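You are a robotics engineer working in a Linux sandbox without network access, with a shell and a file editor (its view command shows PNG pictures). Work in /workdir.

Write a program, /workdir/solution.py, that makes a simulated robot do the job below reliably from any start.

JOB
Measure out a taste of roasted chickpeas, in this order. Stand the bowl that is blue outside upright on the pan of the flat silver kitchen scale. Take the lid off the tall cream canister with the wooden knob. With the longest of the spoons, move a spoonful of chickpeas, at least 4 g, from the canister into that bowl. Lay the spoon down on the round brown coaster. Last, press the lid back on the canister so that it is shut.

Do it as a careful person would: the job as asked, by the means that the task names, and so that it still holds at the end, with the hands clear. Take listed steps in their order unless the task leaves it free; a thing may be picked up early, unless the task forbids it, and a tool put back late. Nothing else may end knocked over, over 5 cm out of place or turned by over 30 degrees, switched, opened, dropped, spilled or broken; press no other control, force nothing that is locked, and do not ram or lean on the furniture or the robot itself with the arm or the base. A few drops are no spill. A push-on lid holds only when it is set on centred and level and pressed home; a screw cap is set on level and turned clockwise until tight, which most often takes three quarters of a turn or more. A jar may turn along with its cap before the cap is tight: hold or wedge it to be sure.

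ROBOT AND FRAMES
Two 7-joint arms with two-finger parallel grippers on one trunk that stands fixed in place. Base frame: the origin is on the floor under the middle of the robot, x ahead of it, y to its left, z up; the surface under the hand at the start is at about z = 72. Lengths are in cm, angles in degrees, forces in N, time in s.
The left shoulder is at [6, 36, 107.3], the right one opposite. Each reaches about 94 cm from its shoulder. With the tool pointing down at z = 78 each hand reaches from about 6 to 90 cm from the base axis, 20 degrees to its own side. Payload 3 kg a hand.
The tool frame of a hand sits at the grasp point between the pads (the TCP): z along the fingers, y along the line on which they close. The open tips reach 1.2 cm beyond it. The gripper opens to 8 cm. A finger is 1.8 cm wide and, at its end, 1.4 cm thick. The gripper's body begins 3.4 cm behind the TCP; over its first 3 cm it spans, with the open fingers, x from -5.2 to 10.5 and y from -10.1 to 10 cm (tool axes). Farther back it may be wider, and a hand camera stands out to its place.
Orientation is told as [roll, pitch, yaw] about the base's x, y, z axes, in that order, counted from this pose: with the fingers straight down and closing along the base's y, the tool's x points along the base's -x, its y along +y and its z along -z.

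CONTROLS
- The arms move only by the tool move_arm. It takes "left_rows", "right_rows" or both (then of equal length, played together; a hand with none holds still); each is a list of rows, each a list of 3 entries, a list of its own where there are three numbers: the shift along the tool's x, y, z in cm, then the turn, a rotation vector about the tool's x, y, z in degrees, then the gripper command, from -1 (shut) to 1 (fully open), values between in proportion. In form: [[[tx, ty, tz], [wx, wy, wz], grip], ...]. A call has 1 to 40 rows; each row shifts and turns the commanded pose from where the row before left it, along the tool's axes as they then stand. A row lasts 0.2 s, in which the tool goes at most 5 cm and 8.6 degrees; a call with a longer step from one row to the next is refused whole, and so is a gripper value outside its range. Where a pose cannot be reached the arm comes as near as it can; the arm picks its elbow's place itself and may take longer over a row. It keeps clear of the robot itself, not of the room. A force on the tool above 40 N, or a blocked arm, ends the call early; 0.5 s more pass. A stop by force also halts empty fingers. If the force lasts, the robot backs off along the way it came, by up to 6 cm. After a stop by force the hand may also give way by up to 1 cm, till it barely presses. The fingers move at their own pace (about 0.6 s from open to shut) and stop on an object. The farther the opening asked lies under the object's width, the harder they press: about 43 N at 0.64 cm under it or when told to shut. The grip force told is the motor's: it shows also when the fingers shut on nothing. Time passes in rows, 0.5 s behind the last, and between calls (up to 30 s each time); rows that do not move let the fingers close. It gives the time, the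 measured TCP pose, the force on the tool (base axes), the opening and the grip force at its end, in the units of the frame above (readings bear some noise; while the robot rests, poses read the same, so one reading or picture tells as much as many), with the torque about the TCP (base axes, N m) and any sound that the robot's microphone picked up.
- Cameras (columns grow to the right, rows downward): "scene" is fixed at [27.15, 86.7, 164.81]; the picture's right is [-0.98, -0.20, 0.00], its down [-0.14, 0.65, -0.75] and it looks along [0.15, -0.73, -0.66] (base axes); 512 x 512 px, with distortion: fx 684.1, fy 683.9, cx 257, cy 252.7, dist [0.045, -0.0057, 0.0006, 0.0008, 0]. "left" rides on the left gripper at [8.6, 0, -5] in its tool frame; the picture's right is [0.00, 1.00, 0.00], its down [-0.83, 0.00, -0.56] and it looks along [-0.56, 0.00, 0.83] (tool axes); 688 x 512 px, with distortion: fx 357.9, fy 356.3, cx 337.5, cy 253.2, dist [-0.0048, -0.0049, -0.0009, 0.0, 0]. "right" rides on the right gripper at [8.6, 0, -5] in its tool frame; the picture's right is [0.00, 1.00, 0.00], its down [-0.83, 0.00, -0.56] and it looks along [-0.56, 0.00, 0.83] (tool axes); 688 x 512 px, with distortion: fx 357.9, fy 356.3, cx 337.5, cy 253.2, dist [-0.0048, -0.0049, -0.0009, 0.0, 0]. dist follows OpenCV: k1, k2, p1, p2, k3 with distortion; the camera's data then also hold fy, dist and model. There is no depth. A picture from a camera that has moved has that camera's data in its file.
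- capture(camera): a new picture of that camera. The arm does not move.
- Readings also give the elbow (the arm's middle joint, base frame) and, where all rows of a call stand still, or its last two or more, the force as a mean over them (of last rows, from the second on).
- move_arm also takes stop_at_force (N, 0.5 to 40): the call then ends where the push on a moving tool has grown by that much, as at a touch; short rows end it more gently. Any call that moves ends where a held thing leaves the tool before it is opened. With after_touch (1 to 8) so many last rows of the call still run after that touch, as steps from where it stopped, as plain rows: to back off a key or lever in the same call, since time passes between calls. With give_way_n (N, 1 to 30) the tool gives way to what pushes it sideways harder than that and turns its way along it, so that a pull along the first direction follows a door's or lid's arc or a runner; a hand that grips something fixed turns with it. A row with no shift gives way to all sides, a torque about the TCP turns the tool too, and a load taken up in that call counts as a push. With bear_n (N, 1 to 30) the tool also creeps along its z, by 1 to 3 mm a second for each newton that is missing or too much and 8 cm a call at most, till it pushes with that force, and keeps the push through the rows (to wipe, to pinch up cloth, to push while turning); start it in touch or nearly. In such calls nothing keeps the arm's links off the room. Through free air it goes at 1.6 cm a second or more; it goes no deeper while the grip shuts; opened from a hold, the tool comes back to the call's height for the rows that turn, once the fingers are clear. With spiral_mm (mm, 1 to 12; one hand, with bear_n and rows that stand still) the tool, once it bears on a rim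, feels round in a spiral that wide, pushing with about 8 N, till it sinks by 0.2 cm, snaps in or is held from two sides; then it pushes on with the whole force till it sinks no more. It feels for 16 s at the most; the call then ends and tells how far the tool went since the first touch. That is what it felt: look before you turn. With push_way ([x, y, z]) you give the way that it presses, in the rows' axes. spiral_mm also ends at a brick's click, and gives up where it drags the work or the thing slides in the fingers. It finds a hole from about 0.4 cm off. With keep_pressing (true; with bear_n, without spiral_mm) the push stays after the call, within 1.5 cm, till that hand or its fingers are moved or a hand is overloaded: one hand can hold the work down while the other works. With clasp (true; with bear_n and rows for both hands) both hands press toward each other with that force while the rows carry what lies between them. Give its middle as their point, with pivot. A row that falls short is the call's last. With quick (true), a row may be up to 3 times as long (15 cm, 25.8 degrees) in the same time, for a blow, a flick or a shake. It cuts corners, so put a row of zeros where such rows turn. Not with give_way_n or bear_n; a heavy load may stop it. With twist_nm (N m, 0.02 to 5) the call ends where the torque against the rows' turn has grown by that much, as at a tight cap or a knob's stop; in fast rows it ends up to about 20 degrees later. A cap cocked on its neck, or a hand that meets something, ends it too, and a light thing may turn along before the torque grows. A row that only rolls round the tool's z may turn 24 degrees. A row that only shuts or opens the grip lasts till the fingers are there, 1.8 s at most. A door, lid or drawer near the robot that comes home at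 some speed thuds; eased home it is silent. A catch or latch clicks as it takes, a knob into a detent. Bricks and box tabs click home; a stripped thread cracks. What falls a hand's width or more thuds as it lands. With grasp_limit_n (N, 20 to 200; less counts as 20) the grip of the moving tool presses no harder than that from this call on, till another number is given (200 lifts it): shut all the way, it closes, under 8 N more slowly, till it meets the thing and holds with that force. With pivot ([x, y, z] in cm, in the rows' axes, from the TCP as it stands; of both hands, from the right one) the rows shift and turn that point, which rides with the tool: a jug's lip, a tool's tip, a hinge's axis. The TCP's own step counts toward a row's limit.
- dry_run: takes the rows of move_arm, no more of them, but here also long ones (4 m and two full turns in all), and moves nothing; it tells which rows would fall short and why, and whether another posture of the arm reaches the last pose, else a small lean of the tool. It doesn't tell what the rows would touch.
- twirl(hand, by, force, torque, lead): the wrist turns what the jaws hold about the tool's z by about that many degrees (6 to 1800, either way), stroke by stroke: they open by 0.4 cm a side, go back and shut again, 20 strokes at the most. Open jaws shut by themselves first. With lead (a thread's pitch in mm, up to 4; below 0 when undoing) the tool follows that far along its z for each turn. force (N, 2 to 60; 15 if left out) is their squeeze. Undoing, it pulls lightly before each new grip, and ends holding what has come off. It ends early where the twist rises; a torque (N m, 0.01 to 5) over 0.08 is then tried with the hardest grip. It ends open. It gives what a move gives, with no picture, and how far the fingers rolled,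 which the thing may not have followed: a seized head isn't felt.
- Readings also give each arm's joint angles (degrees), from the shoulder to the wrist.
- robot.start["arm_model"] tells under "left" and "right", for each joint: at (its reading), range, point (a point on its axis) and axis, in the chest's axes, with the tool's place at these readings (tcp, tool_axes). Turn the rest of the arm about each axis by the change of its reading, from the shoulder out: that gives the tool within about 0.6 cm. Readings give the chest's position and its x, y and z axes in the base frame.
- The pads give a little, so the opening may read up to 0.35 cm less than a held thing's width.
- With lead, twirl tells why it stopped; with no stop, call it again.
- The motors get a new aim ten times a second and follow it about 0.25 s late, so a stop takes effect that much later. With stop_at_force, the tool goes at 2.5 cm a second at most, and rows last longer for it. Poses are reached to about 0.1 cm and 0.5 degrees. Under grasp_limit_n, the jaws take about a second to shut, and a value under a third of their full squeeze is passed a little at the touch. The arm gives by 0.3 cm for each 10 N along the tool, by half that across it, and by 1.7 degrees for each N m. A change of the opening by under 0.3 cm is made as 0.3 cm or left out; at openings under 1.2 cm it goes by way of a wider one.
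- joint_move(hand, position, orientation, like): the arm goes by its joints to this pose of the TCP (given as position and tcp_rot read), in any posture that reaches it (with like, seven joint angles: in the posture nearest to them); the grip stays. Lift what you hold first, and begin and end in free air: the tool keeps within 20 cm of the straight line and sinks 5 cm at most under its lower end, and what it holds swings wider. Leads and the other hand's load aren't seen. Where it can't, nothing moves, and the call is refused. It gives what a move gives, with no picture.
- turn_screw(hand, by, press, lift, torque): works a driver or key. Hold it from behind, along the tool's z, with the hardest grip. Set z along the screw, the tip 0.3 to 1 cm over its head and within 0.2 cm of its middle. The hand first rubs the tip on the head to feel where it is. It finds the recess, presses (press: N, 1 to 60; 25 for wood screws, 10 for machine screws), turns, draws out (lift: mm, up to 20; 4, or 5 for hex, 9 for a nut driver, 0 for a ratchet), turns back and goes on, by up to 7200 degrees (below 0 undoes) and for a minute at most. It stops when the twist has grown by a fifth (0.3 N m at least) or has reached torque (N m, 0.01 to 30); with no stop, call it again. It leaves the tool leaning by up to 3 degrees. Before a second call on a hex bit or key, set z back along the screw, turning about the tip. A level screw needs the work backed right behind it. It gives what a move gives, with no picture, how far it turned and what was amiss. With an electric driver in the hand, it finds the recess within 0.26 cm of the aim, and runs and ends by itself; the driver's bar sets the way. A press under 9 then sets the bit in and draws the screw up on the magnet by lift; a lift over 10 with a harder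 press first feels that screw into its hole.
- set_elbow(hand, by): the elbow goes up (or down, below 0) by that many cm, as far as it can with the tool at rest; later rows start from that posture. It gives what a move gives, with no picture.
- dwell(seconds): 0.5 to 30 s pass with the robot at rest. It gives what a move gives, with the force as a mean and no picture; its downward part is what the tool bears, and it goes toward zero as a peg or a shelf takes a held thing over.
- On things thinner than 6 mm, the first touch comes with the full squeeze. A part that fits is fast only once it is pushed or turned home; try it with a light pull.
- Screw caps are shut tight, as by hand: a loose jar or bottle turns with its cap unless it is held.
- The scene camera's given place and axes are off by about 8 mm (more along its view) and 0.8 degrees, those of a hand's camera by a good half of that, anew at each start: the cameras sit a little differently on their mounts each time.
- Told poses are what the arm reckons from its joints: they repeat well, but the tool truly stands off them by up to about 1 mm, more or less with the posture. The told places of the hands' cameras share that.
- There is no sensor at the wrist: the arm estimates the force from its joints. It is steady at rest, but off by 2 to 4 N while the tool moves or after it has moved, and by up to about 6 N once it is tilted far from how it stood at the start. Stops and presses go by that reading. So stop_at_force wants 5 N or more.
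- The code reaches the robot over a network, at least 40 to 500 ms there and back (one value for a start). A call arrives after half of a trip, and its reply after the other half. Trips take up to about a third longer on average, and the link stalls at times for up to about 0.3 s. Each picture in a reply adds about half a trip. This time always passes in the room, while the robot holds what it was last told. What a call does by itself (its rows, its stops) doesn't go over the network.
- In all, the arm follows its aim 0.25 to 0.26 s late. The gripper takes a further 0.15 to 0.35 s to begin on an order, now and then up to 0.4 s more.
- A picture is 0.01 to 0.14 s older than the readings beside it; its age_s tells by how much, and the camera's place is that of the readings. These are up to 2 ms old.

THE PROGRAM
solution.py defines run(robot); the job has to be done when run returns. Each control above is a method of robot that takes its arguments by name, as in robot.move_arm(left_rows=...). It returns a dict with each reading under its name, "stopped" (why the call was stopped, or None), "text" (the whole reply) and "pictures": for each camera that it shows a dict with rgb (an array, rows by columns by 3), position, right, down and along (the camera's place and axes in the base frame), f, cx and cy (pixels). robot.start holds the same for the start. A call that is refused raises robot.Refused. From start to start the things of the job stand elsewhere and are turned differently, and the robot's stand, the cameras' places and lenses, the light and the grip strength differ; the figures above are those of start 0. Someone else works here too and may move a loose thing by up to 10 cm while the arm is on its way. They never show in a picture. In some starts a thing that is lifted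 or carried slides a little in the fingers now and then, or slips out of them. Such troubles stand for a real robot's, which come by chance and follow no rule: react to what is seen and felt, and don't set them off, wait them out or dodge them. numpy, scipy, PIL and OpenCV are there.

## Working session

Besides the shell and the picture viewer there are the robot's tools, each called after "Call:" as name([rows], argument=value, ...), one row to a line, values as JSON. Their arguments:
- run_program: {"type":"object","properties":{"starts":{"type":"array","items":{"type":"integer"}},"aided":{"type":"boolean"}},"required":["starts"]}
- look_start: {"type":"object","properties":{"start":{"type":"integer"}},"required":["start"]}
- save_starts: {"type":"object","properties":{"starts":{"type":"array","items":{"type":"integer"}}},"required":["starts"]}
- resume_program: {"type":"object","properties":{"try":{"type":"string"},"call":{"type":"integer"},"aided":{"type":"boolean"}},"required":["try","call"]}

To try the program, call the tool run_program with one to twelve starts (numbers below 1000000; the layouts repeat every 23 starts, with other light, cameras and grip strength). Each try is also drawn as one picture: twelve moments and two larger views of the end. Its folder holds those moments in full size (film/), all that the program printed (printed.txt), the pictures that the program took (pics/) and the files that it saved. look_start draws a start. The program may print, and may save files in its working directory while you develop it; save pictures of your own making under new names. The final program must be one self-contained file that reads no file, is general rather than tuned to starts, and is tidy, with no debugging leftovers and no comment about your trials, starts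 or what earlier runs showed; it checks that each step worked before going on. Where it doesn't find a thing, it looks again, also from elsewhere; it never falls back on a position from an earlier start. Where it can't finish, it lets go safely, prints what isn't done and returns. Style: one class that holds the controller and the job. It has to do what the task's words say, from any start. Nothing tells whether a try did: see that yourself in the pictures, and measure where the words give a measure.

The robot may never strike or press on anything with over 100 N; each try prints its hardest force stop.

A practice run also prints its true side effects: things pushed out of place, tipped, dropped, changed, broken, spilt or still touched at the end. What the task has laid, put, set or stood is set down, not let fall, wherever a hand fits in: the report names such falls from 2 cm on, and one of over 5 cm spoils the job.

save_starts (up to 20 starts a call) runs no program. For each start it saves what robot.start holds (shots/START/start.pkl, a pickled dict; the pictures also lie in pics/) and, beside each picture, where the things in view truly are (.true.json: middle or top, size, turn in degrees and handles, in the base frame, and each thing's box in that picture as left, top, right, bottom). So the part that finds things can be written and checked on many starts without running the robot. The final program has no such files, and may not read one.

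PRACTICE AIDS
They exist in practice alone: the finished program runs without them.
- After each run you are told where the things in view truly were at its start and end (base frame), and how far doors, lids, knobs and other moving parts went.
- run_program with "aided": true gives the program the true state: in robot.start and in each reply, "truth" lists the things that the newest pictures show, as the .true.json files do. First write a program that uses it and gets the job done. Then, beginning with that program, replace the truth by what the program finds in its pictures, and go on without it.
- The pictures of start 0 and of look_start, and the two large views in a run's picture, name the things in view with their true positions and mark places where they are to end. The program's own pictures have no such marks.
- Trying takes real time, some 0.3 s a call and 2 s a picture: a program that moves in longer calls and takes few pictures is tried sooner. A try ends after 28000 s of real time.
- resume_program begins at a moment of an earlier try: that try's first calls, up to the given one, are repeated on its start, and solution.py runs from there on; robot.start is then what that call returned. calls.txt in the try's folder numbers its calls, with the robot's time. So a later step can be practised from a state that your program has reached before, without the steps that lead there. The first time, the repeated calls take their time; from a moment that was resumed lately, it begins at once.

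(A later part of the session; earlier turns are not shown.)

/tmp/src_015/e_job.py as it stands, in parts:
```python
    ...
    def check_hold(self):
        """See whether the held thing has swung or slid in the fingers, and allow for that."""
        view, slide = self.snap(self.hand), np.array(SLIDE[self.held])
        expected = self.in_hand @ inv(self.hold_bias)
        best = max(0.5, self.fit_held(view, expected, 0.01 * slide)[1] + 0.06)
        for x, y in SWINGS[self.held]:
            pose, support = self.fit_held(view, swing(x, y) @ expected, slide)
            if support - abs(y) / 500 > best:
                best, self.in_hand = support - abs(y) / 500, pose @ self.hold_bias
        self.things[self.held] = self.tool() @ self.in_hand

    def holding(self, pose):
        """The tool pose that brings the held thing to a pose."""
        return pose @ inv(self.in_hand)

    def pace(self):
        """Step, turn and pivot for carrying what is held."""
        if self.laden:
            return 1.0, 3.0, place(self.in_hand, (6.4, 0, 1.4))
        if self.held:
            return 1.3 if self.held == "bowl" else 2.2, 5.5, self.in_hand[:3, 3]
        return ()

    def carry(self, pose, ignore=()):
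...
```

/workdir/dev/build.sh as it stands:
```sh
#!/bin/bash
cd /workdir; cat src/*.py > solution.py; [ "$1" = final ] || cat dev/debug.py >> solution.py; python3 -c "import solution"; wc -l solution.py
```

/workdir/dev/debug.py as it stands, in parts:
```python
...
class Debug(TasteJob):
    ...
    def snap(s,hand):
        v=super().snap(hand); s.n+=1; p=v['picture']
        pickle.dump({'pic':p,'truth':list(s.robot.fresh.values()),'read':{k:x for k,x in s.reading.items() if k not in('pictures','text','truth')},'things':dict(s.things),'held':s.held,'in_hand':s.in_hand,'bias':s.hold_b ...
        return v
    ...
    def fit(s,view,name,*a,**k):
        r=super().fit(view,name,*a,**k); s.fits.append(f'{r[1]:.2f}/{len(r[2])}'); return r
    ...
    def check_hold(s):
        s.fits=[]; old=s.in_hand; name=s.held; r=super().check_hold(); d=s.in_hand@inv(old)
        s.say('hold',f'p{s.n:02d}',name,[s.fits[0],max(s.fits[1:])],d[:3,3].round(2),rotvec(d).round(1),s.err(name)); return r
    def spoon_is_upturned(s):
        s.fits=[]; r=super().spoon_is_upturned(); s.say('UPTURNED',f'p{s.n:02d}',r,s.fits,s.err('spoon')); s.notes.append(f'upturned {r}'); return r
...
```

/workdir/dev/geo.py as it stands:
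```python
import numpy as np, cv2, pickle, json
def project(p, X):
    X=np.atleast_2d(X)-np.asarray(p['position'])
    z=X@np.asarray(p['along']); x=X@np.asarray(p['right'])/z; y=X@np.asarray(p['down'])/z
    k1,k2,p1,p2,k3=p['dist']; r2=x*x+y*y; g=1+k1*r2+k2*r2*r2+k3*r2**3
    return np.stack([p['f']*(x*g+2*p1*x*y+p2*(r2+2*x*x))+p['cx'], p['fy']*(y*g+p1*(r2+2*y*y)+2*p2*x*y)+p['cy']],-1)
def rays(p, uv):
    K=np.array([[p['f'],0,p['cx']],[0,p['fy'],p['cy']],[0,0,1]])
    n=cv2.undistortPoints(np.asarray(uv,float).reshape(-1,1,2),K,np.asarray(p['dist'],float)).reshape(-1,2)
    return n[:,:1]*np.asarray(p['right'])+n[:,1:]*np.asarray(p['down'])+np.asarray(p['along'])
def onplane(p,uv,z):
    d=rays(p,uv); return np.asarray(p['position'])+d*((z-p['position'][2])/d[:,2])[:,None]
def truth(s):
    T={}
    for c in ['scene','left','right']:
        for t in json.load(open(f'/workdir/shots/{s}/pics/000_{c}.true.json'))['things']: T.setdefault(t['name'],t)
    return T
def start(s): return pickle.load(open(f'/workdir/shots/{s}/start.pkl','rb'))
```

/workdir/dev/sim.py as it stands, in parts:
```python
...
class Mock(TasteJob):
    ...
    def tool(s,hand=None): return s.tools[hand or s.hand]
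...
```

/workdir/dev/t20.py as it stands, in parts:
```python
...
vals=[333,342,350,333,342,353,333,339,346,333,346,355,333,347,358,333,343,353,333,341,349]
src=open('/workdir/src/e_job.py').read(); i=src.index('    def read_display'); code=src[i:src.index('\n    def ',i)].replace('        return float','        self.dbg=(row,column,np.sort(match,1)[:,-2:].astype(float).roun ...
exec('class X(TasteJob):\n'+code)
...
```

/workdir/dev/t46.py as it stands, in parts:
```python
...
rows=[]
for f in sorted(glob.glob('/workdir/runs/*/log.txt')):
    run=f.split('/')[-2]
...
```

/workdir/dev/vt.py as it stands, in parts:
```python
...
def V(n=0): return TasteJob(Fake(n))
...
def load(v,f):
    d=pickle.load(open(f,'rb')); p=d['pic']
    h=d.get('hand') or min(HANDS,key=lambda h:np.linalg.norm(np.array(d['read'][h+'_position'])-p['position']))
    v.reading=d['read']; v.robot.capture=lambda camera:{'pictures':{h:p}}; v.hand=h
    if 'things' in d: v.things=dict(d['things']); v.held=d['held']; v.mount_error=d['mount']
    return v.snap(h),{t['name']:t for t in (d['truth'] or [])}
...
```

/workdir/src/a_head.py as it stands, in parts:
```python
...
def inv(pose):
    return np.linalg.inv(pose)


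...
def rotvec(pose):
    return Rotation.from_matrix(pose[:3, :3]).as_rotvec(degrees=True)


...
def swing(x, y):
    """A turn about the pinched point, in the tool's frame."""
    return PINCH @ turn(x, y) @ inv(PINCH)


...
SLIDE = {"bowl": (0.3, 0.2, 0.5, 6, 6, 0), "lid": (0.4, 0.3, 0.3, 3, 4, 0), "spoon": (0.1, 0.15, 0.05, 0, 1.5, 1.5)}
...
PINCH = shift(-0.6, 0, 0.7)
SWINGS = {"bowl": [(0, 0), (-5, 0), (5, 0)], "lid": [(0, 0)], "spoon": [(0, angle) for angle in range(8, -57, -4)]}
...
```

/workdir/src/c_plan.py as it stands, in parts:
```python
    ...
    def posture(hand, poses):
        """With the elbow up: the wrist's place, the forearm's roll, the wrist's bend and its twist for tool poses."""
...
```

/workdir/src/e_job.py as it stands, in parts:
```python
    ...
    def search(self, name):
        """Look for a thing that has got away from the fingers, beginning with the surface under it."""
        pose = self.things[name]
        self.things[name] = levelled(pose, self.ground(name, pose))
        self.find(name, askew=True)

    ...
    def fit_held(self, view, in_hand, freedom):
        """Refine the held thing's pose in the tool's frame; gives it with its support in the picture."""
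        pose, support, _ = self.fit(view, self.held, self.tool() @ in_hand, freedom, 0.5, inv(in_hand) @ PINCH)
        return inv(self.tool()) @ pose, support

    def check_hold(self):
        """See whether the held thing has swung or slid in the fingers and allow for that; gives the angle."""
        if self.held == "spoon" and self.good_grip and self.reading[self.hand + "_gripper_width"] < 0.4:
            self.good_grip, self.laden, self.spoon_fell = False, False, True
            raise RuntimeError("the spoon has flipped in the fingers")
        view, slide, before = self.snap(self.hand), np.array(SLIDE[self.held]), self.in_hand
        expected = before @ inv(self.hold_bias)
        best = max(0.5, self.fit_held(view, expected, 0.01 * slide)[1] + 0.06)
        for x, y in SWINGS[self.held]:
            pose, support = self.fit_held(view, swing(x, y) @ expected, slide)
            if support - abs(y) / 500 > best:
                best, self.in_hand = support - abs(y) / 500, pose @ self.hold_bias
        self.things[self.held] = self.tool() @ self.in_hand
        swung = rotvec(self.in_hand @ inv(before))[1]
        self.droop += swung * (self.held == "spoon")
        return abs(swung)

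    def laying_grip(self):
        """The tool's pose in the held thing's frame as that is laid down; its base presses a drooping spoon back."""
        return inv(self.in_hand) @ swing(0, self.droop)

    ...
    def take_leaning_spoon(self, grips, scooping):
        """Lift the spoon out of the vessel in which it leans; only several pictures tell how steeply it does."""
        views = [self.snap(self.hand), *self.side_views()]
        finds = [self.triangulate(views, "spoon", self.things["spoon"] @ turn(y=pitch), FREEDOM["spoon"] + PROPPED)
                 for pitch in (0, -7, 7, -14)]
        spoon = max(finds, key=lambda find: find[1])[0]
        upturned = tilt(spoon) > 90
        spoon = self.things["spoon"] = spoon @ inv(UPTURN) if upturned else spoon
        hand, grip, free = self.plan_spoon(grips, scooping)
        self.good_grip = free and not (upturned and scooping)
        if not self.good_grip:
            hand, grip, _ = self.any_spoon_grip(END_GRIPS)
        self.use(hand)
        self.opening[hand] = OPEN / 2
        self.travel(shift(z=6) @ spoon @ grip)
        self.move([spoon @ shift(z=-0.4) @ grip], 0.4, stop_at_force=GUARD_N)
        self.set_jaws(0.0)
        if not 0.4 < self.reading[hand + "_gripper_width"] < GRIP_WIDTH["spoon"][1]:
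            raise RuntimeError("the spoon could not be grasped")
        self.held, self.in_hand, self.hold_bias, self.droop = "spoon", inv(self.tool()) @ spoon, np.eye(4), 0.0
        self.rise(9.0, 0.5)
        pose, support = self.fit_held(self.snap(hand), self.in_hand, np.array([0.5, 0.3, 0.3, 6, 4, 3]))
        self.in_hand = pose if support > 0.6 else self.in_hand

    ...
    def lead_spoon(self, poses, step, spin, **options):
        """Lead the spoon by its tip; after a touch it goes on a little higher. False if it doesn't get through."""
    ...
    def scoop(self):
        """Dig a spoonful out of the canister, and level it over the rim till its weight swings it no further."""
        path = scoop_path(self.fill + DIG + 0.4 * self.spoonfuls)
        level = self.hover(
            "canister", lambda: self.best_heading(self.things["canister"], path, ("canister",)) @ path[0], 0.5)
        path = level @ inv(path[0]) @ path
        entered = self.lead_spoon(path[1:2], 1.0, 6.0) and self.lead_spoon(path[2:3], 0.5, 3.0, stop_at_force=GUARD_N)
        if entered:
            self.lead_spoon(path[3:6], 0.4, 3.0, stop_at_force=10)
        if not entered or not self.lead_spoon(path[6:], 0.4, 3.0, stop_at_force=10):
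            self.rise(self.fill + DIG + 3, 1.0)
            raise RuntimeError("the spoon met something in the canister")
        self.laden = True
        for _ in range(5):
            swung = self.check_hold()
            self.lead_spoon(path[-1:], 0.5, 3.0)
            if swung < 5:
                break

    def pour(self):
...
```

```bash
cd /workdir/dev; cat sub.py; python3 - <<'E'
from sub import *
import re
p='/workdir/src/e_job.py'; s=open(p).read()
def rep(a,b):
    global s
    assert s.count(a)==1,(s.count(a),a); s=s.replace(a,b)
rep('''        """Refine the held thing's pose in the tool's frame; gives it with its support in the picture."""
        pose, support, _ = self.fit(view, self.held, self.tool() @ in_hand, freedom, 0.5, inv(in_hand) @ PINCH)
        return inv(self.tool()) @ pose, support
''','''        """Refine the held thing's pose in the tool's frame; gives it, its support and the number of its edges."""
        pose, support, edges = self.fit(view, self.held, self.tool() @ in_hand, freedom, 0.5, inv(in_hand) @ PINCH)
        return inv(self.tool()) @ pose, support, len(edges)
''')
a=s.index('        """See whether the held thing has swung'); b=s.index('    def laying_grip')
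s=s[:a]+'''        """See whether the held thing has swung or slid in the fingers, and allow for that.

        A heaped spoon shows no clear outline, so it is taken to lie as it did when it was empty.
        """
        if self.held == "spoon" and self.good_grip and self.reading[self.hand + "_gripper_width"] < 0.4:
            self.good_grip, self.laden, self.spoon_fell = False, False, True
            raise RuntimeError("the spoon has flipped in the fingers")
        if self.laden:
            return
        view, slide, before = self.snap(self.hand), np.array(SLIDE[self.held]), self.in_hand
        expected = before @ inv(self.hold_bias)
        best = 1.15 * np.prod(self.fit_held(view, expected, 0.01 * slide)[1:])
        for x, y in SWINGS[self.held]:
            pose, support, count = self.fit_held(view, swing(x, y) @ expected, slide)
            evidence = support * count * (1 - abs(y) / 125)
            if support > 0.5 and evidence > best:
                best, self.in_hand = evidence, pose @ self.hold_bias
        self.things[self.held] = self.tool() @ self.in_hand
        if self.held == "spoon":
            self.droop += rotvec(self.in_hand @ inv(before))[1]

'''+s[b:]
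rep('        pose, support = self.fit_held(self.snap(hand)','        pose, support, _ = self.fit_held(self.snap(hand)')
rep('''        """Dig a spoonful out of the canister, and level it over the rim till its weight swings it no further."""''','''        """Dig a spoonful out of the canister and bring it level over the rim."""''')
rep('''        self.laden = True
        for _ in range(5):
            swung = self.check_hold()
            self.lead_spoon(path[-1:], 0.5, 3.0)
            if swung < 5:
                break
''','''        self.laden = True
''')
open(p,'w').write(s)
p='/workdir/dev/debug.py'; s=open(p).read()
rep("""        s.fits=[]; old=s.in_hand; name=s.held; r=super().check_hold(); d=s.in_hand@inv(old)
""","""        s.fits=[]; old=s.in_hand; name=s.held; r=super().check_hold(); d=s.in_hand@inv(old)
        if not s.fits: return r
""")
open(p,'w').write(s)
E
./build.sh; diff <(sed -n '/def scoop/,/def pour/p' /tmp/src_032/e_job.py) <(sed -n '/def scoop/,/def pour/p' ../src/e_job.py)
```

```text
def sub(p,*pairs):
    p='/workdir/'+p; s=open(p).read()
    for a,b in pairs:
        assert a in s,a
        s=s.replace(a,b)
    open(p,'w').write(s)
def between(p,a,b):
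    s=open('/workdir/'+p).read(); i=s.index(a); return s[i:s.index(b,i)]
1521 solution.py
2c2
<         """Dig a spoonful out of the canister and hold it level over the rim."""
---
>         """Dig a spoonful out of the canister and bring it level over the rim."""
14,15d13
<         self.check_hold()
<         self.lead_spoon(path[-1:], 0.5, 3.0)
```

Call:
run_program(starts=[141,138,117,142,116,50], aided=true)

```text
start 141: the program ran to its end; ended at 356 s after 196 calls; force stops 0; side effects: none; picture: runs/041_start141/film.png
truly, at the start (base frame, cm): rinsing bowl middle [41.6, 25.0, 75.4], turned -88.0 degrees; kitchen scale pan top [50.8, -16.0, 73.8], turned -90.0 degrees; chickpea canister middle [69.9, 0.7, 78.7], turned -59.0 degrees; spoon middle [48.3, 6.2, 72.9], turned -64.0 degrees; coaster middle [90.6, 12.2, 72.3], turned -1.0 degrees; kitchen scale middle [49.0, -16.0, 72.9], turned -90.0 degrees; lid middle [69.9, 0.7, 86.3], turned -59.0 degrees; kitchen scale tare button middle [40.4, -21.5, 73.9], slid to -0.0 (shut 0.0, open 0.2); saucer middle [67.5, -25.5, 72.9], turned -90.0 degrees; mug middle [71.4, 43.2, 84.4], turned -114.0 degrees; teaspoon middle [78.0, -26.0, 72.7], turned 93.0 degrees; saucer middle [67.5, -42.0, 72.9], turned -90.0 degrees; teaspoon middle [82.0, -26.0, 72.7], turned 86.0 degrees; mug middle [78.3, 42.5, 84.4], turned -128.0 degrees
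truly, at the end (base frame, cm): rinsing bowl middle [50.8, -15.9, 77.2], turned -131.0 degrees; kitchen scale pan top [50.8, -16.0, 73.8], turned -90.0 degrees; chickpea canister middle [70.4, 0.5, 78.7], turned -59.0 degrees; spoon middle [87.7, 13.0, 73.2], turned -3.0 degrees; coaster middle [90.6, 12.1, 72.3], turned 0.0 degrees
truly, parts that move: kitchen scale tare button slides from 0 (shut) to 2 (open) mm: -0 at the start, -0 to -0 on the way, -0 at the end
Trouble: the bowl slipped out of the fingers.
Trouble: the spoon slipped out of the fingers.
Trouble: the lid has not snapped shut.
Done, with 10 g of chickpeas in the bowl.
[333.0, 'fill 4.7', 'spoon moved 3@101', 'upturned False', 343.0]

start 138: the program ran to its end; ended at 205 s after 150 calls; force stops 0; side effects: dessert spoon is still touched; picture: runs/041_start138/film.png
truly, at the start (base frame, cm): rinsing bowl middle [40.9, 17.2, 75.4], turned 161.0 degrees; kitchen scale pan top [50.8, -26.0, 73.8], turned -90.0 degrees; chickpea canister middle [67.4, -2.2, 78.7], turned 103.0 degrees; spoon middle [41.5, -3.7, 72.9], turned 42.0 degrees; coaster middle [67.8, 11.9, 72.3], turned 109.0 degrees; lid middle [67.4, -2.2, 86.3], turned 103.0 degrees; mug middle [71.4, 33.2, 84.4], turned -114.0 degrees; kitchen scale middle [49.0, -26.0, 72.9], turned -90.0 degrees; mug middle [78.3, 32.5, 84.4], turned -128.0 degrees; kitchen scale tare button middle [40.4, -31.5, 73.9], slid to -0.0 (shut 0.0, open 0.2); paper napkin middle [72.5, 44.9, 81.2], its own corners [[65.7, 51.6, 83.7], [65.4, 38.0, 83.4], [80.4, 38.1, 80.8], [80.4, 51.7, 80.8]], 100% lying open; paper napkin middle [72.5, 44.9, 81.0], its own corners [[65.7, 51.7, 83.5], [65.4, 38.1, 83.2], [80.4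, 38.2, 80.7], [80.4, 51.8, 80.7]], 98% lying open; paper napkin middle [72.5, 44.9, 80.9], its own corners [[65.6, 51.6, 83.3], [65.4, 38.1, 83.1], [80.4, 38.1, 80.6], [80.4, 51.7, 80.6]], 100% lying open; paper napkin middle [72.5, 44.9, 80.8], its own corners [[65.6, 51.7, 83.2], [65.4, 38.1, 82.9], [80.4, 38.2, 80.5], [80.4, 51.8, 80.5]], 97% lying open; saucer middle [67.5, -35.5, 72.9], turned -90.0 degrees; tea cup middle [87.2, 33.1, 83.6], turned -97.0 degrees
truly, at the end (base frame, cm): rinsing bowl middle [50.8, -25.9, 77.2], turned 140.0 degrees; kitchen scale pan top [50.8, -26.0, 73.8], turned -90.0 degrees; chickpea canister middle [67.3, -2.2, 78.7], turned 103.0 degrees; spoon middle [42.2, -4.0, 97.6], turned 102.0 degrees; coaster middle [67.8, 11.9, 72.3], turned 109.0 degrees; lid middle [41.8, 14.5, 74.2], turned 133.0 degrees; kitchen scale middle [49.0, -26.0, 72.9], turned -90.0 degrees; kitchen scale tare button middle [40.4, -31.5, 73.9], slid to -0.0 (shut 0.0, open 0.2)
truly, parts that move: kitchen scale tare button slides from 0 (shut) to 2 (open) mm: -0 at the start, -0 to -0 on the way, -0 at the end
Trouble: the bowl slipped out of the fingers.
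Trouble: the right hand stopped short: out of reach.
Trouble: the right hand stopped short: out of reach.
Trouble: the right hand stopped short: out of reach.
Trouble: it found no way there; nothing moved.
Trouble: the right hand stopped short: out of reach.
Trouble: it found no way there; nothing moved.
Trouble: the right hand stopped short: out of reach.
Trouble: it found no way there; nothing moved.
Trouble: the right hand stopped short: out of reach.
Trouble: it found no way there; nothing moved.
Trouble: the right hand stopped short: out of reach.
Trouble: it found no way there; nothing moved.
Not done: spoon the chickpeas into the bowl, lay the spoon on the coaster, leave the bowl on the scale, press the lid on.
[333.0, 'fill 4.5']

start 117: the program ran to its end; ended at 315 s after 153 calls; force stops 0; side effects: none; picture: runs/041_start117/film.png
truly, at the start (base frame, cm): rinsing bowl middle [52.8, 22.7, 75.4], turned -160.0 degrees; kitchen scale pan top [55.8, -21.0, 73.8], turned -90.0 degrees; chickpea canister middle [69.8, -2.8, 78.7], turned -47.0 degrees; spoon middle [45.6, -0.7, 72.9], turned -122.0 degrees; coaster middle [87.7, 14.8, 72.3], turned 23.0 degrees; kitchen scale middle [54.0, -21.0, 72.9], turned -90.0 degrees; kitchen scale tare button middle [45.4, -26.5, 73.9], slid to -0.0 (shut 0.0, open 0.2); lid middle [69.8, -2.8, 86.3], turned -47.0 degrees; mug middle [76.4, 38.2, 84.4], turned -114.0 degrees; saucer middle [72.5, -30.5, 72.9], turned -90.0 degrees; mug middle [83.3, 37.5, 84.4], turned -128.0 degrees; paper napkin middle [77.5, 49.9, 81.2], its own corners [[70.7, 56.6, 83.7], [70.4, 43.0, 83.4], [85.4, 43.1, 80.8], [85.4, 56.7, 80.8]], 100% lying open; teaspoon middle [83.0, -31.0, 72.7], turned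 93.0 degrees
truly, at the end (base frame, cm): rinsing bowl middle [56.0, -21.1, 77.2], turned 125.0 degrees; kitchen scale pan top [55.8, -21.0, 73.8], turned -90.0 degrees; chickpea canister middle [69.8, -2.8, 78.7], turned -47.0 degrees; spoon middle [85.0, 13.8, 73.2], turned 11.0 degrees; coaster middle [87.8, 14.3, 72.3], turned 23.0 degrees
truly, parts that move: kitchen scale tare button slides from 0 (shut) to 2 (open) mm: -0 at the start, -0 to -0 on the way, -0 at the end
Done, with 13 g of chickpeas in the bowl.
[333.0, 'fill 4.9', 346.0]

start 142: the program ran to its end; ended at 255 s after 148 calls; force stops 0; side effects: none; picture: runs/041_start142/film.png
truly, at the start (base frame, cm): rinsing bowl middle [51.8, 9.2, 75.4], turned -4.0 degrees; kitchen scale pan top [55.8, -26.0, 73.8], turned -90.0 degrees; chickpea canister middle [78.2, -12.6, 78.7], turned 170.0 degrees; spoon middle [50.6, -9.4, 72.9], turned 22.0 degrees; coaster middle [86.9, 9.1, 72.3], turned 16.0 degrees; kitchen scale tare button middle [45.4, -31.5, 73.9], slid to -0.0 (shut 0.0, open 0.2); kitchen scale middle [54.0, -26.0, 72.9], turned -90.0 degrees; mug middle [76.4, 33.2, 84.4], turned -114.0 degrees; mug middle [83.3, 32.5, 84.4], turned -128.0 degrees; paper napkin middle [77.5, 44.9, 81.2], its own corners [[70.7, 51.6, 83.7], [70.4, 38.0, 83.4], [85.4, 38.1, 80.8], [85.4, 51.7, 80.8]], 100% lying open; paper napkin middle [77.5, 44.9, 81.0], its own corners [[70.7, 51.7, 83.5], [70.4, 38.1, 83.2], [85.4, 38.2, 80.7], [85.4, 51.8, 80.7]], 98% lying open; paper napkin middle [77.5, 44.9, 80.9], its own corners [[70.6, 51.6, 83.3], [70.4, 38.1, 83.1], [85.4, 38.1, 80.6], [85.4, 51.7, 80.6]], 100% lying open; paper napkin middle [77.5, 44.9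, 80.8], its own corners [[70.6, 51.7, 83.2], [70.4, 38.1, 82.9], [85.4, 38.2, 80.5], [85.4, 51.8, 80.5]], 97% lying open; saucer middle [72.5, -35.5, 72.9], turned -90.0 degrees; lid middle [78.2, -12.6, 86.3], turned 170.0 degrees; tea cup middle [92.2, 33.1, 83.6], turned -97.0 degrees
truly, at the end (base frame, cm): rinsing bowl middle [55.7, -27.7, 77.2], turned -17.0 degrees; kitchen scale pan top [55.8, -26.0, 73.8], turned -90.0 degrees; chickpea canister middle [77.8, -12.4, 78.7], turned 170.0 degrees; spoon middle [84.2, 9.1, 73.2], turned -2.0 degrees; coaster middle [86.9, 8.6, 72.3], turned 16.0 degrees
truly, parts that move: kitchen scale tare button slides from 0 (shut) to 2 (open) mm: -0 at the start, -0 to -0 on the way, -0 at the end
Done, with 10 g of chickpeas in the bowl.
[333.0, 'fill 4.7', 343.0]

start 116: the program ran to its end; ended at 255 s after 153 calls; force stops 0; side effects: none; picture: runs/041_start116/film.png
truly, at the start (base frame, cm): rinsing bowl middle [38.5, 17.4, 75.4], turned 91.0 degrees; kitchen scale pan top [50.8, -21.0, 73.8], turned -90.0 degrees; chickpea canister middle [66.4, -3.8, 78.7], turned -56.0 degrees; spoon middle [44.7, 4.8, 72.9], turned -4.0 degrees; coaster middle [77.6, 17.9, 72.3], turned 10.0 degrees; lid middle [66.4, -3.8, 86.3], turned -56.0 degrees; mug middle [71.4, 38.2, 84.4], turned -114.0 degrees; mug middle [78.3, 37.5, 84.4], turned -128.0 degrees; kitchen scale middle [49.0, -21.0, 72.9], turned -90.0 degrees; paper napkin middle [72.5, 49.9, 81.2], its own corners [[65.7, 56.6, 83.7], [65.4, 43.1, 83.4], [80.4, 43.1, 80.8], [80.4, 56.7, 80.8]], 100% lying open; paper napkin middle [72.5, 50.0, 81.0], its own corners [[65.7, 56.7, 83.5], [65.4, 43.1, 83.2], [80.4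, 43.2, 80.7], [80.4, 56.8, 80.7]], 98% lying open; paper napkin middle [72.5, 49.9, 80.9], its own corners [[65.6, 56.6, 83.3], [65.4, 43.1, 83.1], [80.4, 43.1, 80.6], [80.4, 56.7, 80.6]], 100% lying open; paper napkin middle [72.5, 50.0, 80.8], its own corners [[65.6, 56.7, 83.2], [65.4, 43.1, 82.9], [80.4, 43.2, 80.5], [80.4, 56.8, 80.5]], 97% lying open; saucer middle [67.5, -30.5, 72.9], turned -90.0 degrees; tea cup middle [87.2, 38.1, 83.6], turned -97.0 degrees; kitchen scale tare button middle [40.4, -26.5, 73.9], slid to -0.0 (shut 0.0, open 0.2)
truly, at the end (base frame, cm): rinsing bowl middle [50.9, -20.9, 77.2], turned 31.0 degrees; kitchen scale pan top [50.8, -21.0, 73.8], turned -90.0 degrees; chickpea canister middle [66.3, -3.9, 78.7], turned -56.0 degrees; spoon middle [75.5, 15.6, 73.2], turned 46.0 degrees; coaster middle [77.6, 18.1, 72.3], turned 10.0 degrees
truly, parts that move: kitchen scale tare button slides from 0 (shut) to 2 (open) mm: -0 at the start, -0 to -0 on the way, -0 at the end
Trouble: the bowl slipped out of the fingers.
Done, with 12 g of chickpeas in the bowl.
[333.0, 'fill 5.3', nan, 345.0]

start 50: the program ran to its end; ended at 254 s after 152 calls; force stops 0; side effects: none; picture: runs/041_start50/film.png
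truly, at the start (base frame, cm): rinsing bowl middle [51.8, 9.2, 75.4], turned -4.0 degrees; kitchen scale pan top [55.8, -26.0, 73.8], turned -90.0 degrees; chickpea canister middle [78.2, -12.6, 78.7], turned 170.0 degrees; spoon middle [50.6, -9.4, 72.9], turned 22.0 degrees; coaster middle [86.9, 9.1, 72.3], turned 16.0 degrees; lid middle [78.2, -12.6, 86.3], turned 170.0 degrees; kitchen scale middle [54.0, -26.0, 72.9], turned -90.0 degrees; mug middle [76.4, 33.2, 84.4], turned -114.0 degrees; kitchen scale tare button middle [45.4, -31.5, 73.9], slid to -0.0 (shut 0.0, open 0.2); saucer middle [72.5, -35.5, 72.9], turned -90.0 degrees; mug middle [83.3, 32.5, 84.4], turned -128.0 degrees; teaspoon middle [83.0, -36.0, 72.7], turned 93.0 degrees; teaspoon middle [87.0, -36.0, 72.7], turned 86.0 degrees; paper napkin middle [77.5, 44.9, 81.2], its own corners [[70.7, 51.6, 83.7], [70.4, 38.1, 83.4], [85.4, 38.1, 80.8], [85.4, 51.7, 80.8]], 100% lying open; saucer middle [72.5, -52.0, 72.9], turned -90.0 degrees; paper napkin middle [77.5, 45.0, 81.0], its own corners [[70.7, 51.7, 83.5], [70.4, 38.1, 83.2], [85.4, 38.2, 80.7], [85.4, 51.8, 80.7]], 98% lying open
truly, at the end (base frame, cm): rinsing bowl middle [55.6, -27.5, 77.2], turned -16.0 degrees; kitchen scale pan top [55.8, -26.0, 73.8], turned -90.0 degrees; chickpea canister middle [78.3, -12.7, 78.7], turned 170.0 degrees; spoon middle [84.0, 9.0, 73.2], turned 0.0 degrees; coaster middle [86.9, 9.1, 72.3], turned 16.0 degrees
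truly, parts that move: kitchen scale tare button slides from 0 (shut) to 2 (open) mm: -0 at the start, -0 to -0 on the way, -0 at the end
Done, with 9 g of chickpeas in the bowl.
[333.0, 'fill 4.4', 342.0]
```

```bash
cd /workdir/dev; awk '{n=substr($1,2)+0; if(n>=92&&n<=125)print}' ../runs/041_start138/log.txt | tr -d ",'" | cut -c1-230; echo; awk '{n=substr($1,2)+0; if(n>=92&&n<=101)print}' ../runs/040_start138/log.txt | tr -d ",'" | cut -c1-200
```

```text
[92 159s] grasp p28 spoon True [0.74/143 0.81/151] err=[0.06 -0.03 0.0] tilt=0/9 yaw=-1 in_hand [0.3  0.17 2.19] bias [0.01 0.08 0.05] [ 0.6 -0.7 -0.9]
[93 161s]  mv r 4  [40.7 -4.93 76.54] d=0.09/0.1 F [1.5 0.0 -2.0] w 0.74 q [-3 33 36 137 -157 20 -44] tw=-0  
[94 161s] hold p29 spoon [0.80/143 0.75/145] [-0.  0.  0.] [-0. -0.  0.] err=[0.24 -0.15 -0.08] tilt=0/9 yaw=-0
[95 161s] NOREACH [62.  4. 88.] [ -0.  43. 134.] right hand would fall short: row 4 5 6 7 8 9 10 11 12 13 (row 4: joint 5 6 at its end (1 is at the shoulder); short by 0.5 cm and 7.0 degrees; another posture of the arm reaches the
[96 161s] NOREACH [63.  5. 88.] [ -0.  43. 119.] right hand would fall short: row 4 5 6 7 8 9 10 11 12 (row 4: joint 5 6 at its end (1 is at the shoulder); short by 0.6 cm and 8.0 degrees; another posture of the arm reaches the la
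[97 161s] NOREACH [60.  2. 88.] [ -0.  43. 149.] right hand would fall short: row 4 5 6 7 8 9 10 11 12 (row 4: joint 5 6 at its end (1 is at the shoulder); short by 0.9 cm and 8.0 degrees; another posture of the arm reaches the la
[98 161s] NOREACH [59.  0. 88.] [ -0.  43. 164.] right hand would fall short: row 4 5 6 7 8 9 10 11 12 (row 4: joint 5 6 at its end (1 is at the shoulder); short by 0.9 cm and 9.0 degrees; another posture of the arm reaches the la
[99 161s] NOREACH [59. -2. 88.] [ -0.  43. 179.] right hand would fall short: row 4 5 6 7 8 9 10 11 12 (row 4: joint 5 6 at its end (1 is at the shoulder); short by 0.9 cm and 8.0 degrees; another posture of the arm reaches the la
[100 161s] NOREACH [ 71. -10.  88.] [ -0.  43. -61.] right hand would fall short: row 6 7 8 9 10 11 12 13 14 15 16 17 18 19 (row 6: joint 2 7 at its end (1 is at the shoulder); short by 2.4 cm and 6.0 degrees; another posture of t
[101 161s] NOREACH [60. -6. 88.] [  -0.   43. -151.] right hand would fall short: row 4 5 6 7 8 9 10 (row 4: joint 5 6 at its end (1 is at the shoulder); short by 2.1 cm and 24.0 degrees; another posture of the arm reaches the las
[102 161s] NOREACH [65.  6. 88.] [ -0.  43. 104.] right hand would fall short: row 5 6 7 8 9 10 11 12 13 14 15 16 17 18 19 20 21 22 23 (row 5: joint 5 6 at its end (1 is at the shoulder); short by 1.0 cm and 21.0 degrees; another 
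[103 171s]  mv r 40  [43.86 -5.95 89.49] d=11.74/131.1 F [1.1 0.6 -1.6] w 0.74 q [-20 39 47 114 -163 -32 -97] tw=-52  
[103 171s] ERROR the right hand stopped short: out of reach [serve:1343 scoop:1301 hover:1130 carry:1120 travel:397 go:344]
[103 171s] RECOVER 
[104 173s]  mv r 9  [43.72 -5.95 90.74] d=11.26/0.7 F [0.4 0.1 -0.3] w 0.74 q [-21 37 48 115 -162 -33 -97] tw=-54  
[105 173s] NOREACH [62.  4. 88.] [ -0.  43. 134.] right hand would fall short: row 1 2 3 4 5 6 7 8 9 10 11 12 (row 1: joint 5 6 at its end (1 is at the shoulder); short by 0.7 cm and 5.0 degrees; another posture of the arm reaches
[106 173s] NOREACH [63.  5. 88.] [ -0.  43. 119.] right hand would fall short: row 1 2 3 4 5 6 7 8 9 10 11 12 (row 1: joint 5 6 at its end (1 is at the shoulder); short by 0.4 cm and 5.0 degrees; another posture of the arm reaches
[107 173s] NOREACH [60.  2. 88.] [ -0.  43. 149.] right hand would fall short: row 1 2 3 4 5 6 7 8 9 10 (row 1: joint 5 6 at its end (1 is at the shoulder); short by 0.6 cm and 5.0 degrees; another posture of the arm reaches the l
[108 173s] NOREACH [59.  0. 88.] [ -0.  43. 164.] right hand would fall short: row 1 2 3 4 5 6 7 8 9 10 (row 1: joint 5 6 at its end (1 is at the shoulder); short by 0.6 cm and 5.0 degrees; another posture of the arm reaches the l
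[109 173s] NOREACH [59. -2. 88.] [ -0.  43. 179.] right hand would fall short: row 1 2 3 4 5 6 7 8 9 (row 1: joint 5 6 at its end (1 is at the shoulder); short by 0.5 cm and 5.0 degrees; another posture of the arm reaches the last
[110 173s] NOREACH [ 71. -10.  88.] [ -0.  43. -61.] right hand would fall short: row 1 2 3 4 5 6 7 8 9 10 11 12 13 14 15 16 17 18 (row 1: joint 5 6 at its end (1 is at the shoulder); short by 1.8 cm and 1.0 degrees; another postu
[111 173s] NOREACH [60. -6. 88.] [  -0.   43. -151.] right hand would fall short: row 1 2 3 4 5 6 7 8 9 10 (row 1: joint 5 6 at its end (1 is at the shoulder); short by 0.5 cm and 5.0 degrees; another posture of the arm reaches th
[112 173s] NOREACH [65.  6. 88.] [ -0.  43. 104.] right hand would fall short: row 1 2 3 4 5 6 7 8 9 10 11 12 13 14 15 16 17 18 19 20 21 22 23 (row 1: joint 5 6 at its end (1 is at the shoulder); short by 0.3 cm and 5.0 degrees
[113 177s]  mv r 40  [43.66 -5.85 90.59] d=20.47/147.1 F [0.9 0.6 -0.1] w 0.74 q [-20 37 48 114 -162 -33 -97] tw=-53  
[113 177s] ERROR the right hand stopped short: out of reach [serve:1343 scoop:1301 hover:1130 carry:1120 travel:397 go:344]
[113 177s] RECOVER 
[114 178s]  mv r 8  [43.53 -5.8 91.93] d=10.07/0.9 F [1.2 0.5 -0.1] w 0.74 q [-23 36 52 115 -164 -32 -94] tw=-55  
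[115 178s] NOREACH [62.  4. 88.] [ -0.  43. 134.] right hand would fall short: row 1 2 3 4 5 6 7 8 9 10 11 12 (row 1: joint 5 6 at its end (1 is at the shoulder); short by 0.7 cm and 5.0 degrees; another posture of the arm reaches
[116 178s] NOREACH [63.  5. 88.] [ -0.  43. 119.] right hand would fall short: row 1 2 3 4 5 6 7 8 9 10 11 12 (row 1: joint 5 6 at its end (1 is at the shoulder); short by 0.4 cm and 5.0 degrees; another posture of the arm reaches
[117 178s] NOREACH [60.  2. 88.] [ -0.  43. 149.] right hand would fall short: row 1 2 3 4 5 6 7 8 9 10 (row 1: joint 5 6 at its end (1 is at the shoulder); short by 0.6 cm and 5.0 degrees; another posture of the arm reaches the l
[118 178s] NOREACH [59.  0. 88.] [ -0.  43. 164.] right hand would fall short: row 1 2 3 4 5 6 7 8 9 10 (row 1: joint 5 6 at its end (1 is at the shoulder); short by 0.6 cm and 5.0 degrees; another posture of the arm reaches the l
[119 178s] NOREACH [59. -2. 88.] [ -0.  43. 179.] right hand would fall short: row 1 2 3 4 5 6 7 8 9 (row 1: joint 5 6 at its end (1 is at the shoulder); short by 0.5 cm and 5.0 degrees; another posture of the arm reaches the last
[120 178s] NOREACH [ 71. -10.  88.] [ -0.  43. -61.] right hand would fall short: row 1 2 3 4 5 6 7 8 9 10 11 12 13 14 15 16 17 18 (row 1: joint 5 6 at its end (1 is at the shoulder); short by 1.9 cm and 1.0 degrees; another postu
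[121 178s] NOREACH [60. -6. 88.] [  -0.   43. -151.] right hand would fall short: row 1 2 3 4 5 6 7 8 9 10 (row 1: joint 5 6 at its end (1 is at the shoulder); short by 0.5 cm and 5.0 degrees; another posture of the arm reaches th
[122 178s] NOREACH [65.  6. 88.] [ -0.  43. 104.] right hand would fall short: row 1 2 3 4 5 6 7 8 9 10 11 12 13 14 15 16 17 18 19 20 21 22 23 (row 1: joint 5 6 at its end (1 is at the shoulder); short by 0.3 cm and 5.0 degrees
[123 183s]  mv r 40  [43.52 -5.77 91.78] d=20.70/147.0 F [0.5 -0.1 -0.5] w 0.74 q [-23 37 51 115 -164 -33 -94] tw=-54  
[123 183s] ERROR the right hand stopped short: out of reach [serve:1343 scoop:1301 hover:1130 carry:1120 travel:397 go:344]
[123 183s] RECOVER 
[124 184s]  mv r 7  [43.41 -5.75 92.53] d=9.47/0.5 F [1.8 -0.1 -0.4] w 0.74 q [-24 36 52 116 -164 -33 -95] tw=-55  
[124 184s] RECOVER 
[125 186s]  mv r 3  [43.27 -5.72 93.72] d=0.82/1.1 F [1.9 -0.2 -0.8] w 0.74 q [-26 34 54 117 -162 -33 -95] tw=-56  

[92 167s] grasp p28 spoon True [0.81/149 0.79/147] err=[0.11 -0.06 0.0] tilt=0/7 yaw=-1 in_hand [0.26 0.37 2.27] bias [-0.    0.02  0.01] [ 0.1  0.4 -0.2]
[93 169s]  mv r 4  [40.66 -4.99 76.64] d=0.09/0.1 F [-1.1 -1.1 -0.2] w 0.74 q [78 30 -29 136 161 19 35] tw=-1  
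[94 169s] hold p29 spoon [0.80/151 0.83/157] [ 0. -0.  0.] [-0.  0.  0.] err=[0.43 -0.34 -0.07] tilt=0/7 yaw=1
[96 180s]  mv r 40  [54.56 -0.8 89.67] d=0.06/0.5 F [0.0 -0.3 -2.1] w 0.74 q [53 49 -20 72 4 100 -18] tw=10  
[97 184s]  mv r 16  [61.62 4.15 88.73] d=0.12/0.2 F [-1.7 0.0 -1.9] w 0.74 q [60 41 -19 94 -38 55 -62] tw=57  
[98 184s] hold p30 spoon [0.61/105 0.95/169] [-0.24 -0.24 -0.01] [-0.   0.8  1.3] err=[-0.11 -0.19 -0.1] tilt=9/11 yaw=0
[99 184s] look p31 canister True [0.61/160 0.61/160] moved=0.20 err=[-0.08 -0.0 0.05] tilt=0/0
[100 187s]  mv r 1  [61.36 3.66 88.92] d=0.11/0.2 F [-0.3 1.0 -0.2] w 0.74 q [60 40 -19 95 -39 55 -64] tw=59  
[101 190s]  mv r 11  [63.59 1.65 96.62] d=0.12/0.4 F [0.5 -1.8 0.0] w 0.74 q [23 35 7 84 17 69 -113] tw=115  
```

```bash
cd /workdir/dev; grep -n "shut_canister" ../runs/041_start141/log.txt | head -2; awk '/STEP shut_canister/{f=1} f' ../runs/041_start141/log.txt | tr -d ",'" | sed -E 's/q \[[-0-9 ]*\] tw=[-0-9]*//' | cut -c1-170 | sed -n '12,34p'
```

```text
153:[155 282s] STEP shut_canister
172:[174 318s] ERROR the lid has not snapped shut ['shut_canister:1377']
[167 306s]  mv l 17  [70.17 0.66 92.58] d=0.12/0.2 F [0.3 1.4 -1.0] w 2.02   
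[168 306s] hold p51 lid [0.80/107 0.83/110] [0. 0. 0.] [-0. -0. -0.] err=[0.01 -0.23 0.01] tilt=0/0
[169 306s] look p52 canister True [0.57/73 0.57/73] moved=0.04 err=[0.06 -0.13 0.05] tilt=0/0
[170 308s]  mv l 1  [70.24 0.81 92.58] d=0.06/0.1 F [-0.1 0.7 -1.0] w 2.02   
[171 313s]  mv l 22 {stop_at_force: 8} [70.21 0.7 88.07] d=0.60/0.1 F [-0.1 0.6 -0.1] w 2.02  snap row 22 (left hand): the force on the tool changed by as much as was as
[172 315s]  mv l 3  [70.18 0.71 88.15] d=0.09/0.0 F [-0.4 0.2 0.0] w 4.61  pop 
[173 318s]  mv l 10  [70.2 0.81 101.13] d=0.10/0.0 F [0.5 1.4 -1.1] w 4.61   
[174 318s] look p53 lid True [0.87/145] moved=0.09 err=[-0.01 -0.13 -0.1] tilt=0/0
[174 318s] ERROR the lid has not snapped shut [shut_canister:1377]
[174 318s] RECOVER 
[175 319s]  mv l 1  [70.16 0.51 101.01] d=0.08/0.5 F [0.2 1.3 -0.5] w 4.61   
[176 319s] look p54 lid True [0.89/149] moved=0.03 err=[0.01 -0.16 -0.1] tilt=0/0
[177 321s]  mv l 1  [70.24 0.54 98.14] d=0.09/0.3 F [0.5 0.1 0.1] w 4.61   
[178 324s]  mv l 15 {stop_at_force: 7.0} [70.26 0.61 91.03] d=0.08/0.4 F [-1.1 0.6 1.6] w 4.61   
[179 324s] look p55 lid True [0.83/149] moved=0.03 err=[0.02 -0.18 -0.1] tilt=0/0
[180 328s]  mv l 13 {stop_at_force: 6} [70.22 0.47 88.1] d=0.07/0.2 F [-0.4 0.8 0.7] w 4.61   
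[181 330s]  mv l 3  [70.22 0.49 88.12] d=0.03/0.1 F [-0.7 1.0 0.9] w 2.02   
[182 330s] grasp p56 lid True [0.79/105 0.80/105] err=[-0.08 -0.08 -0.1] tilt=0/0 in_hand [-0.01  0.13  4.02] bias [-0.04 -0.01 -0.14] [-0.9  1.3 -0. ]
[183 332s]  mv l 7  [70.21 0.52 90.64] d=0.04/0.1 F [-0.5 0.9 -1.7] w 2.02   
[184 332s] hold p57 lid [0.68/104 0.81/108] [0.09 0.01 0.03] [-0.1 -1.7 -0. ] err=[0.02 -0.2 -0.11] tilt=2/0
[186 334s]  mv l 1  [70.04 0.6 92.68] d=0.04/0.5 F [0.0 0.6 -1.0] w 2.02   
[187 334s] hold p58 lid [0.82/110 0.82/110] [-0.  0.  0.] [ 0. -0. -0.] err=[0.09 -0.19 -0.07] tilt=0/2
[188 334s] look p59 canister True [0.51/63 0.51/63] moved=0.12 err=[0.04 -0.11 0.05] tilt=0/0
```

```bash
cd /workdir/dev; cat > t54.py <<'E'
from vt import *
import re
rows=[]
for f in sorted(glob.glob('/workdir/runs/*/log.txt')):
    run=f.split('/')[-2]
    if int(run[:3])<20: continue
    L=open(f).read().split('\n')
    for i,l in enumerate(L):
        m=re.search(r'grasp p(\d+) (\w+) True',l)
        if not m: continue
        q=eval(re.search(r' q (\[[^\]]*\])',L[i-1]).group(1)); h=L[i-1].split()[3]
        try: d=pickle.load(open(f.replace('log.txt',f'p{int(m.group(1)):02d}.pkl'),'rb'))
        except: continue
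        v=V(); v.reading=d['read']; P=v.posture(d['hand'],v.tool(d['hand']))
        nr=0; out=''
        for x in L[i+1:i+40]:
            if 'NOREACH' in x: nr+=1
            if 'out of reach' in x: out='OUT'; break
            if ' grasp ' in x: break
        if abs(P.roll)>85 or abs(q[4])>100 or out: rows.append((abs(P.roll),f"{run} {m.group(2):5s} {h} q={q} model roll {P.roll:.0f} bend {P.bend:.0f} noreach {nr} {out}"))
for r in sorted(rows): print(r[1])
E
python3 t54.py; grep -c "out of reach" ../runs/*/log.txt | grep -v ":0"; python3 -c "
from geo import start
s=start(0)
for j in s['arm_model']['right']['joints'] if 'joints' in s['arm_model']['right'] else s['arm_model']['right']: print(j)
"; awk '{n=substr($1,2)+0; if(n>=80&&n<=92)print}' ../runs/041_start138/log.txt | tr -d ",'" | cut -c1-150
```

```text
040_start135 spoon r q=[25, 35, 20, 130, -97, 33, -38] model roll -92 bend 23 noreach 0 
041_start142 spoon l q=[2, 46, 41, 131, 40, -5, 77] model roll -92 bend 21 noreach 0 
040_start66 spoon r q=[22, 35, 22, 130, -98, 34, -39] model roll -93 bend 23 noreach 0 
033_start139 spoon l q=[22, 32, 14, 135, -103, 17, -50] model roll 112 bend 11 noreach 0 
040_start116 spoon l q=[23, 33, 14, 132, -115, 24, -40] model roll 119 bend 18 noreach 0 
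033_start141 spoon l q=[30, 33, 9, 130, 104, 4, 50] model roll -119 bend 9 noreach 0 
041_start116 spoon l q=[22, 33, 15, 132, -116, 24, -38] model roll 121 bend 18 noreach 0 
020_start70 spoon l q=[27, 31, 14, 136, -119, 29, -31] model roll 122 bend 23 noreach 0 
021_start70 spoon l q=[27, 31, 14, 136, -119, 29, -31] model roll 122 bend 23 noreach 0 
025_start118 spoon l q=[30, 34, 10, 130, 104, 3, 50] model roll -123 bend 9 noreach 0 
025_start116 spoon l q=[24, 32, 16, 136, -121, 30, -30] model roll 124 bend 23 noreach 0 
025_start118 spoon l q=[29, 34, 11, 130, 106, 3, 49] model roll -125 bend 9 noreach 0 
041_start141 spoon l q=[36, 34, 2, 127, 121, 14, 34] model roll -127 bend 15 noreach 0 
040_start141 spoon l q=[38, 34, 0, 127, 121, 15, 35] model roll -127 bend 15 noreach 0 
041_start141 spoon l q=[33, 32, 2, 132, 123, 15, 28] model roll -127 bend 17 noreach 0 
037_start141 spoon l q=[-10, 47, 45, 140, 45, -22, 91] model roll -128 bend 12 noreach 0 
040_start141 spoon l q=[37, 34, 0, 128, 122, 15, 32] model roll -129 bend 15 noreach 0 
040_start118 spoon l q=[36, 34, 2, 127, 122, 13, 33] model roll -129 bend 15 noreach 0 
040_start118 spoon l q=[36, 34, 2, 128, 123, 13, 32] model roll -130 bend 15 noreach 0 
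037_start141 spoon l q=[-12, 48, 48, 140, 48, -24, 89] model roll -131 bend 12 noreach 0 
037_start126 spoon l q=[20, 25, 16, 148, -132, 22, -27] model roll 139 bend 17 noreach 0 
033_start126 spoon l q=[16, 26, 18, 148, -127, 19, -33] model roll 141 bend 13 noreach 0 
025_start119 spoon r q=[-3, 36, 28, 133, -147, 23, -42] model roll -163 bend 15 noreach 0 
041_start50 spoon r q=[0, 38, 24, 127, -138, 17, -50] model roll -163 bend 8 noreach 0 
021_start70 spoon l q=[17, 35, 17, 130, -112, 12, -65] model roll 164 bend 13 noreach 0 
029_start73 spoon r q=[-2, 36, 26, 133, -148, 22, -40] model roll -164 bend 15 noreach 0 
031_start73 spoon r q=[-3, 36, 27, 133, -148, 23, -41] model roll -164 bend 15 noreach 0 
028_start73 spoon r q=[-2, 36, 27, 133, -148, 22, -40] model roll -164 bend 15 noreach 0 
034_start142 spoon r q=[-3, 36, 28, 133, -148, 23, -41] model roll -164 bend 15 noreach 0 
027_start73 spoon r q=[-2, 36, 27, 133, -149, 23, -39] model roll -164 bend 16 noreach 0 
041_start142 spoon r q=[-1, 38, 24, 127, -137, 16, -52] model roll -164 bend 8 noreach 0 
038_start142 spoon r q=[-1, 38, 24, 127, -137, 16, -52] model roll -165 bend 8 noreach 0 
033_start142 spoon r q=[-3, 36, 27, 133, -149, 22, -40] model roll -166 bend 15 noreach 0 
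033_start143 spoon r q=[40, 34, 7, 130, -116, 7, -58] model roll -168 bend 14 noreach 0 
025_start120 spoon r q=[40, 34, 7, 129, -117, 6, -57] model roll -169 bend 14 noreach 0 
037_start142 spoon l q=[28, 40, 3, 116, -117, 2, -63] model roll 171 bend 18 noreach 0 
033_start144 spoon r q=[57, 38, -22, 139, -35, -18, -137] model roll -171 bend 17 noreach 0 
025_start121 spoon r q=[54, 37, -17, 140, -25, -18, -148] model roll -173 bend 18 noreach 0 
037_start142 spoon r q=[0, 37, 22, 129, -128, 13, -60] model roll 174 bend 10 noreach 0 
040_start138 spoon r q=[77, 35, -28, 135, 162, 22, 35] model roll 179 bend 19 noreach 0 
036_start142 spoon r q=[1, 37, 21, 129, -122, 12, -67] model roll -179 bend 18 noreach 0 
025_start115 spoon r q=[8, 34, 21, 137, -114, 8, -84] model roll -179 bend 18 noreach 0 
040_start50 spoon r q=[-1, 40, 27, 125, -142, 13, -58] model roll -180 bend 5 noreach 3 OUT
033_start138 spoon r q=[16, 33, 13, 135, -119, 4, -77] model roll -180 bend 19 noreach 0 
041_start138 spoon r q=[-2, 38, 35, 135, -159, 24, -44] model roll 180 bend 19 noreach 8 OUT
../runs/009_start2/log.txt:2
../runs/009_start5/log.txt:2
../runs/011_start61/log.txt:2
../runs/012_start60/log.txt:11
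../runs/015_start48/log.txt:2
../runs/026_start113/log.txt:2
../runs/037_start116/log.txt:2
../runs/040_start50/log.txt:1
../runs/041_start138/log.txt:6
at
range
point
axis
slides
tcp
tool_axes
[80 138s] look p24 lid True [1.00/161] moved=0.11 err=[-0.0 0.11 0.0] tilt=0/0
[82 142s]  mv r 11  [68.42 4.39 98.76] d=0.22/0.4 F [-2.0 -0.2 -1.2] w 4.62 q [19 38 24 81 -38 61 -95] tw=103  
[83 142s] look p25 canister True [0.78/208] moved=0.15 err=[0.07 -0.0 0.05] tilt=0/0
[83 142s] fill p25 4.5
[83 142s] STEP serve
[84 146s]  mv r 11  [40.52 -4.58 86.5] d=0.12/0.2 F [-0.1 0.2 -0.6] w 2.63 q [-5 15 40 139 -150 6 -43] tw=-2  
[85 146s] look p26 spoon True [0.82/147] moved=0.27 err=[0.24 -0.21 0.0] tilt=0/0 yaw=0
[86 148s]  mv r 1  [40.66 -4.82 83.58] d=0.06/0.4 F [0.0 -0.3 0.0] w 2.63 q [-6 21 40 139 -153 10 -42] tw=-2  
[87 152s]  mv r 14 {stop_at_force: 7.0} [40.7 -4.92 76.59] d=0.05/0.3 F [-0.7 -1.6 -0.4] w 2.63 q [-3 33 36 137 -157 20 -44] tw=-0  
[88 152s] look p27 spoon True [0.97/262] moved=0.03 err=[0.26 -0.23 0.0] tilt=0/0 yaw=0
[89 156s]  mv r 17 {stop_at_force: 6} [40.72 -4.94 73.47] d=0.87/0.2 F [0.5 0.3 1.0] w 2.63 q [-2 39 34 135 -159 24 -44] tw=-0  row 15 (right hand): t
[90 157s]  mv r 1  [40.7 -4.98 73.62] d=0.04/0.0 F [0.9 0.9 -0.5] w 2.63 q [-2 38 35 135 -159 24 -44] tw=-0  
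[91 159s]  mv r 3  [40.71 -4.97 73.62] d=0.01/0.1 F [1.0 0.8 -0.6] w 0.74 q [-2 38 35 135 -159 24 -44] tw=-0  
[92 159s] grasp p28 spoon True [0.74/143 0.81/151] err=[0.06 -0.03 0.0] tilt=0/9 yaw=-1 in_hand [0.3  0.17 2.19] bias [0.01 0.08 0.05] [ 0.6 -0.7 -0.9
```

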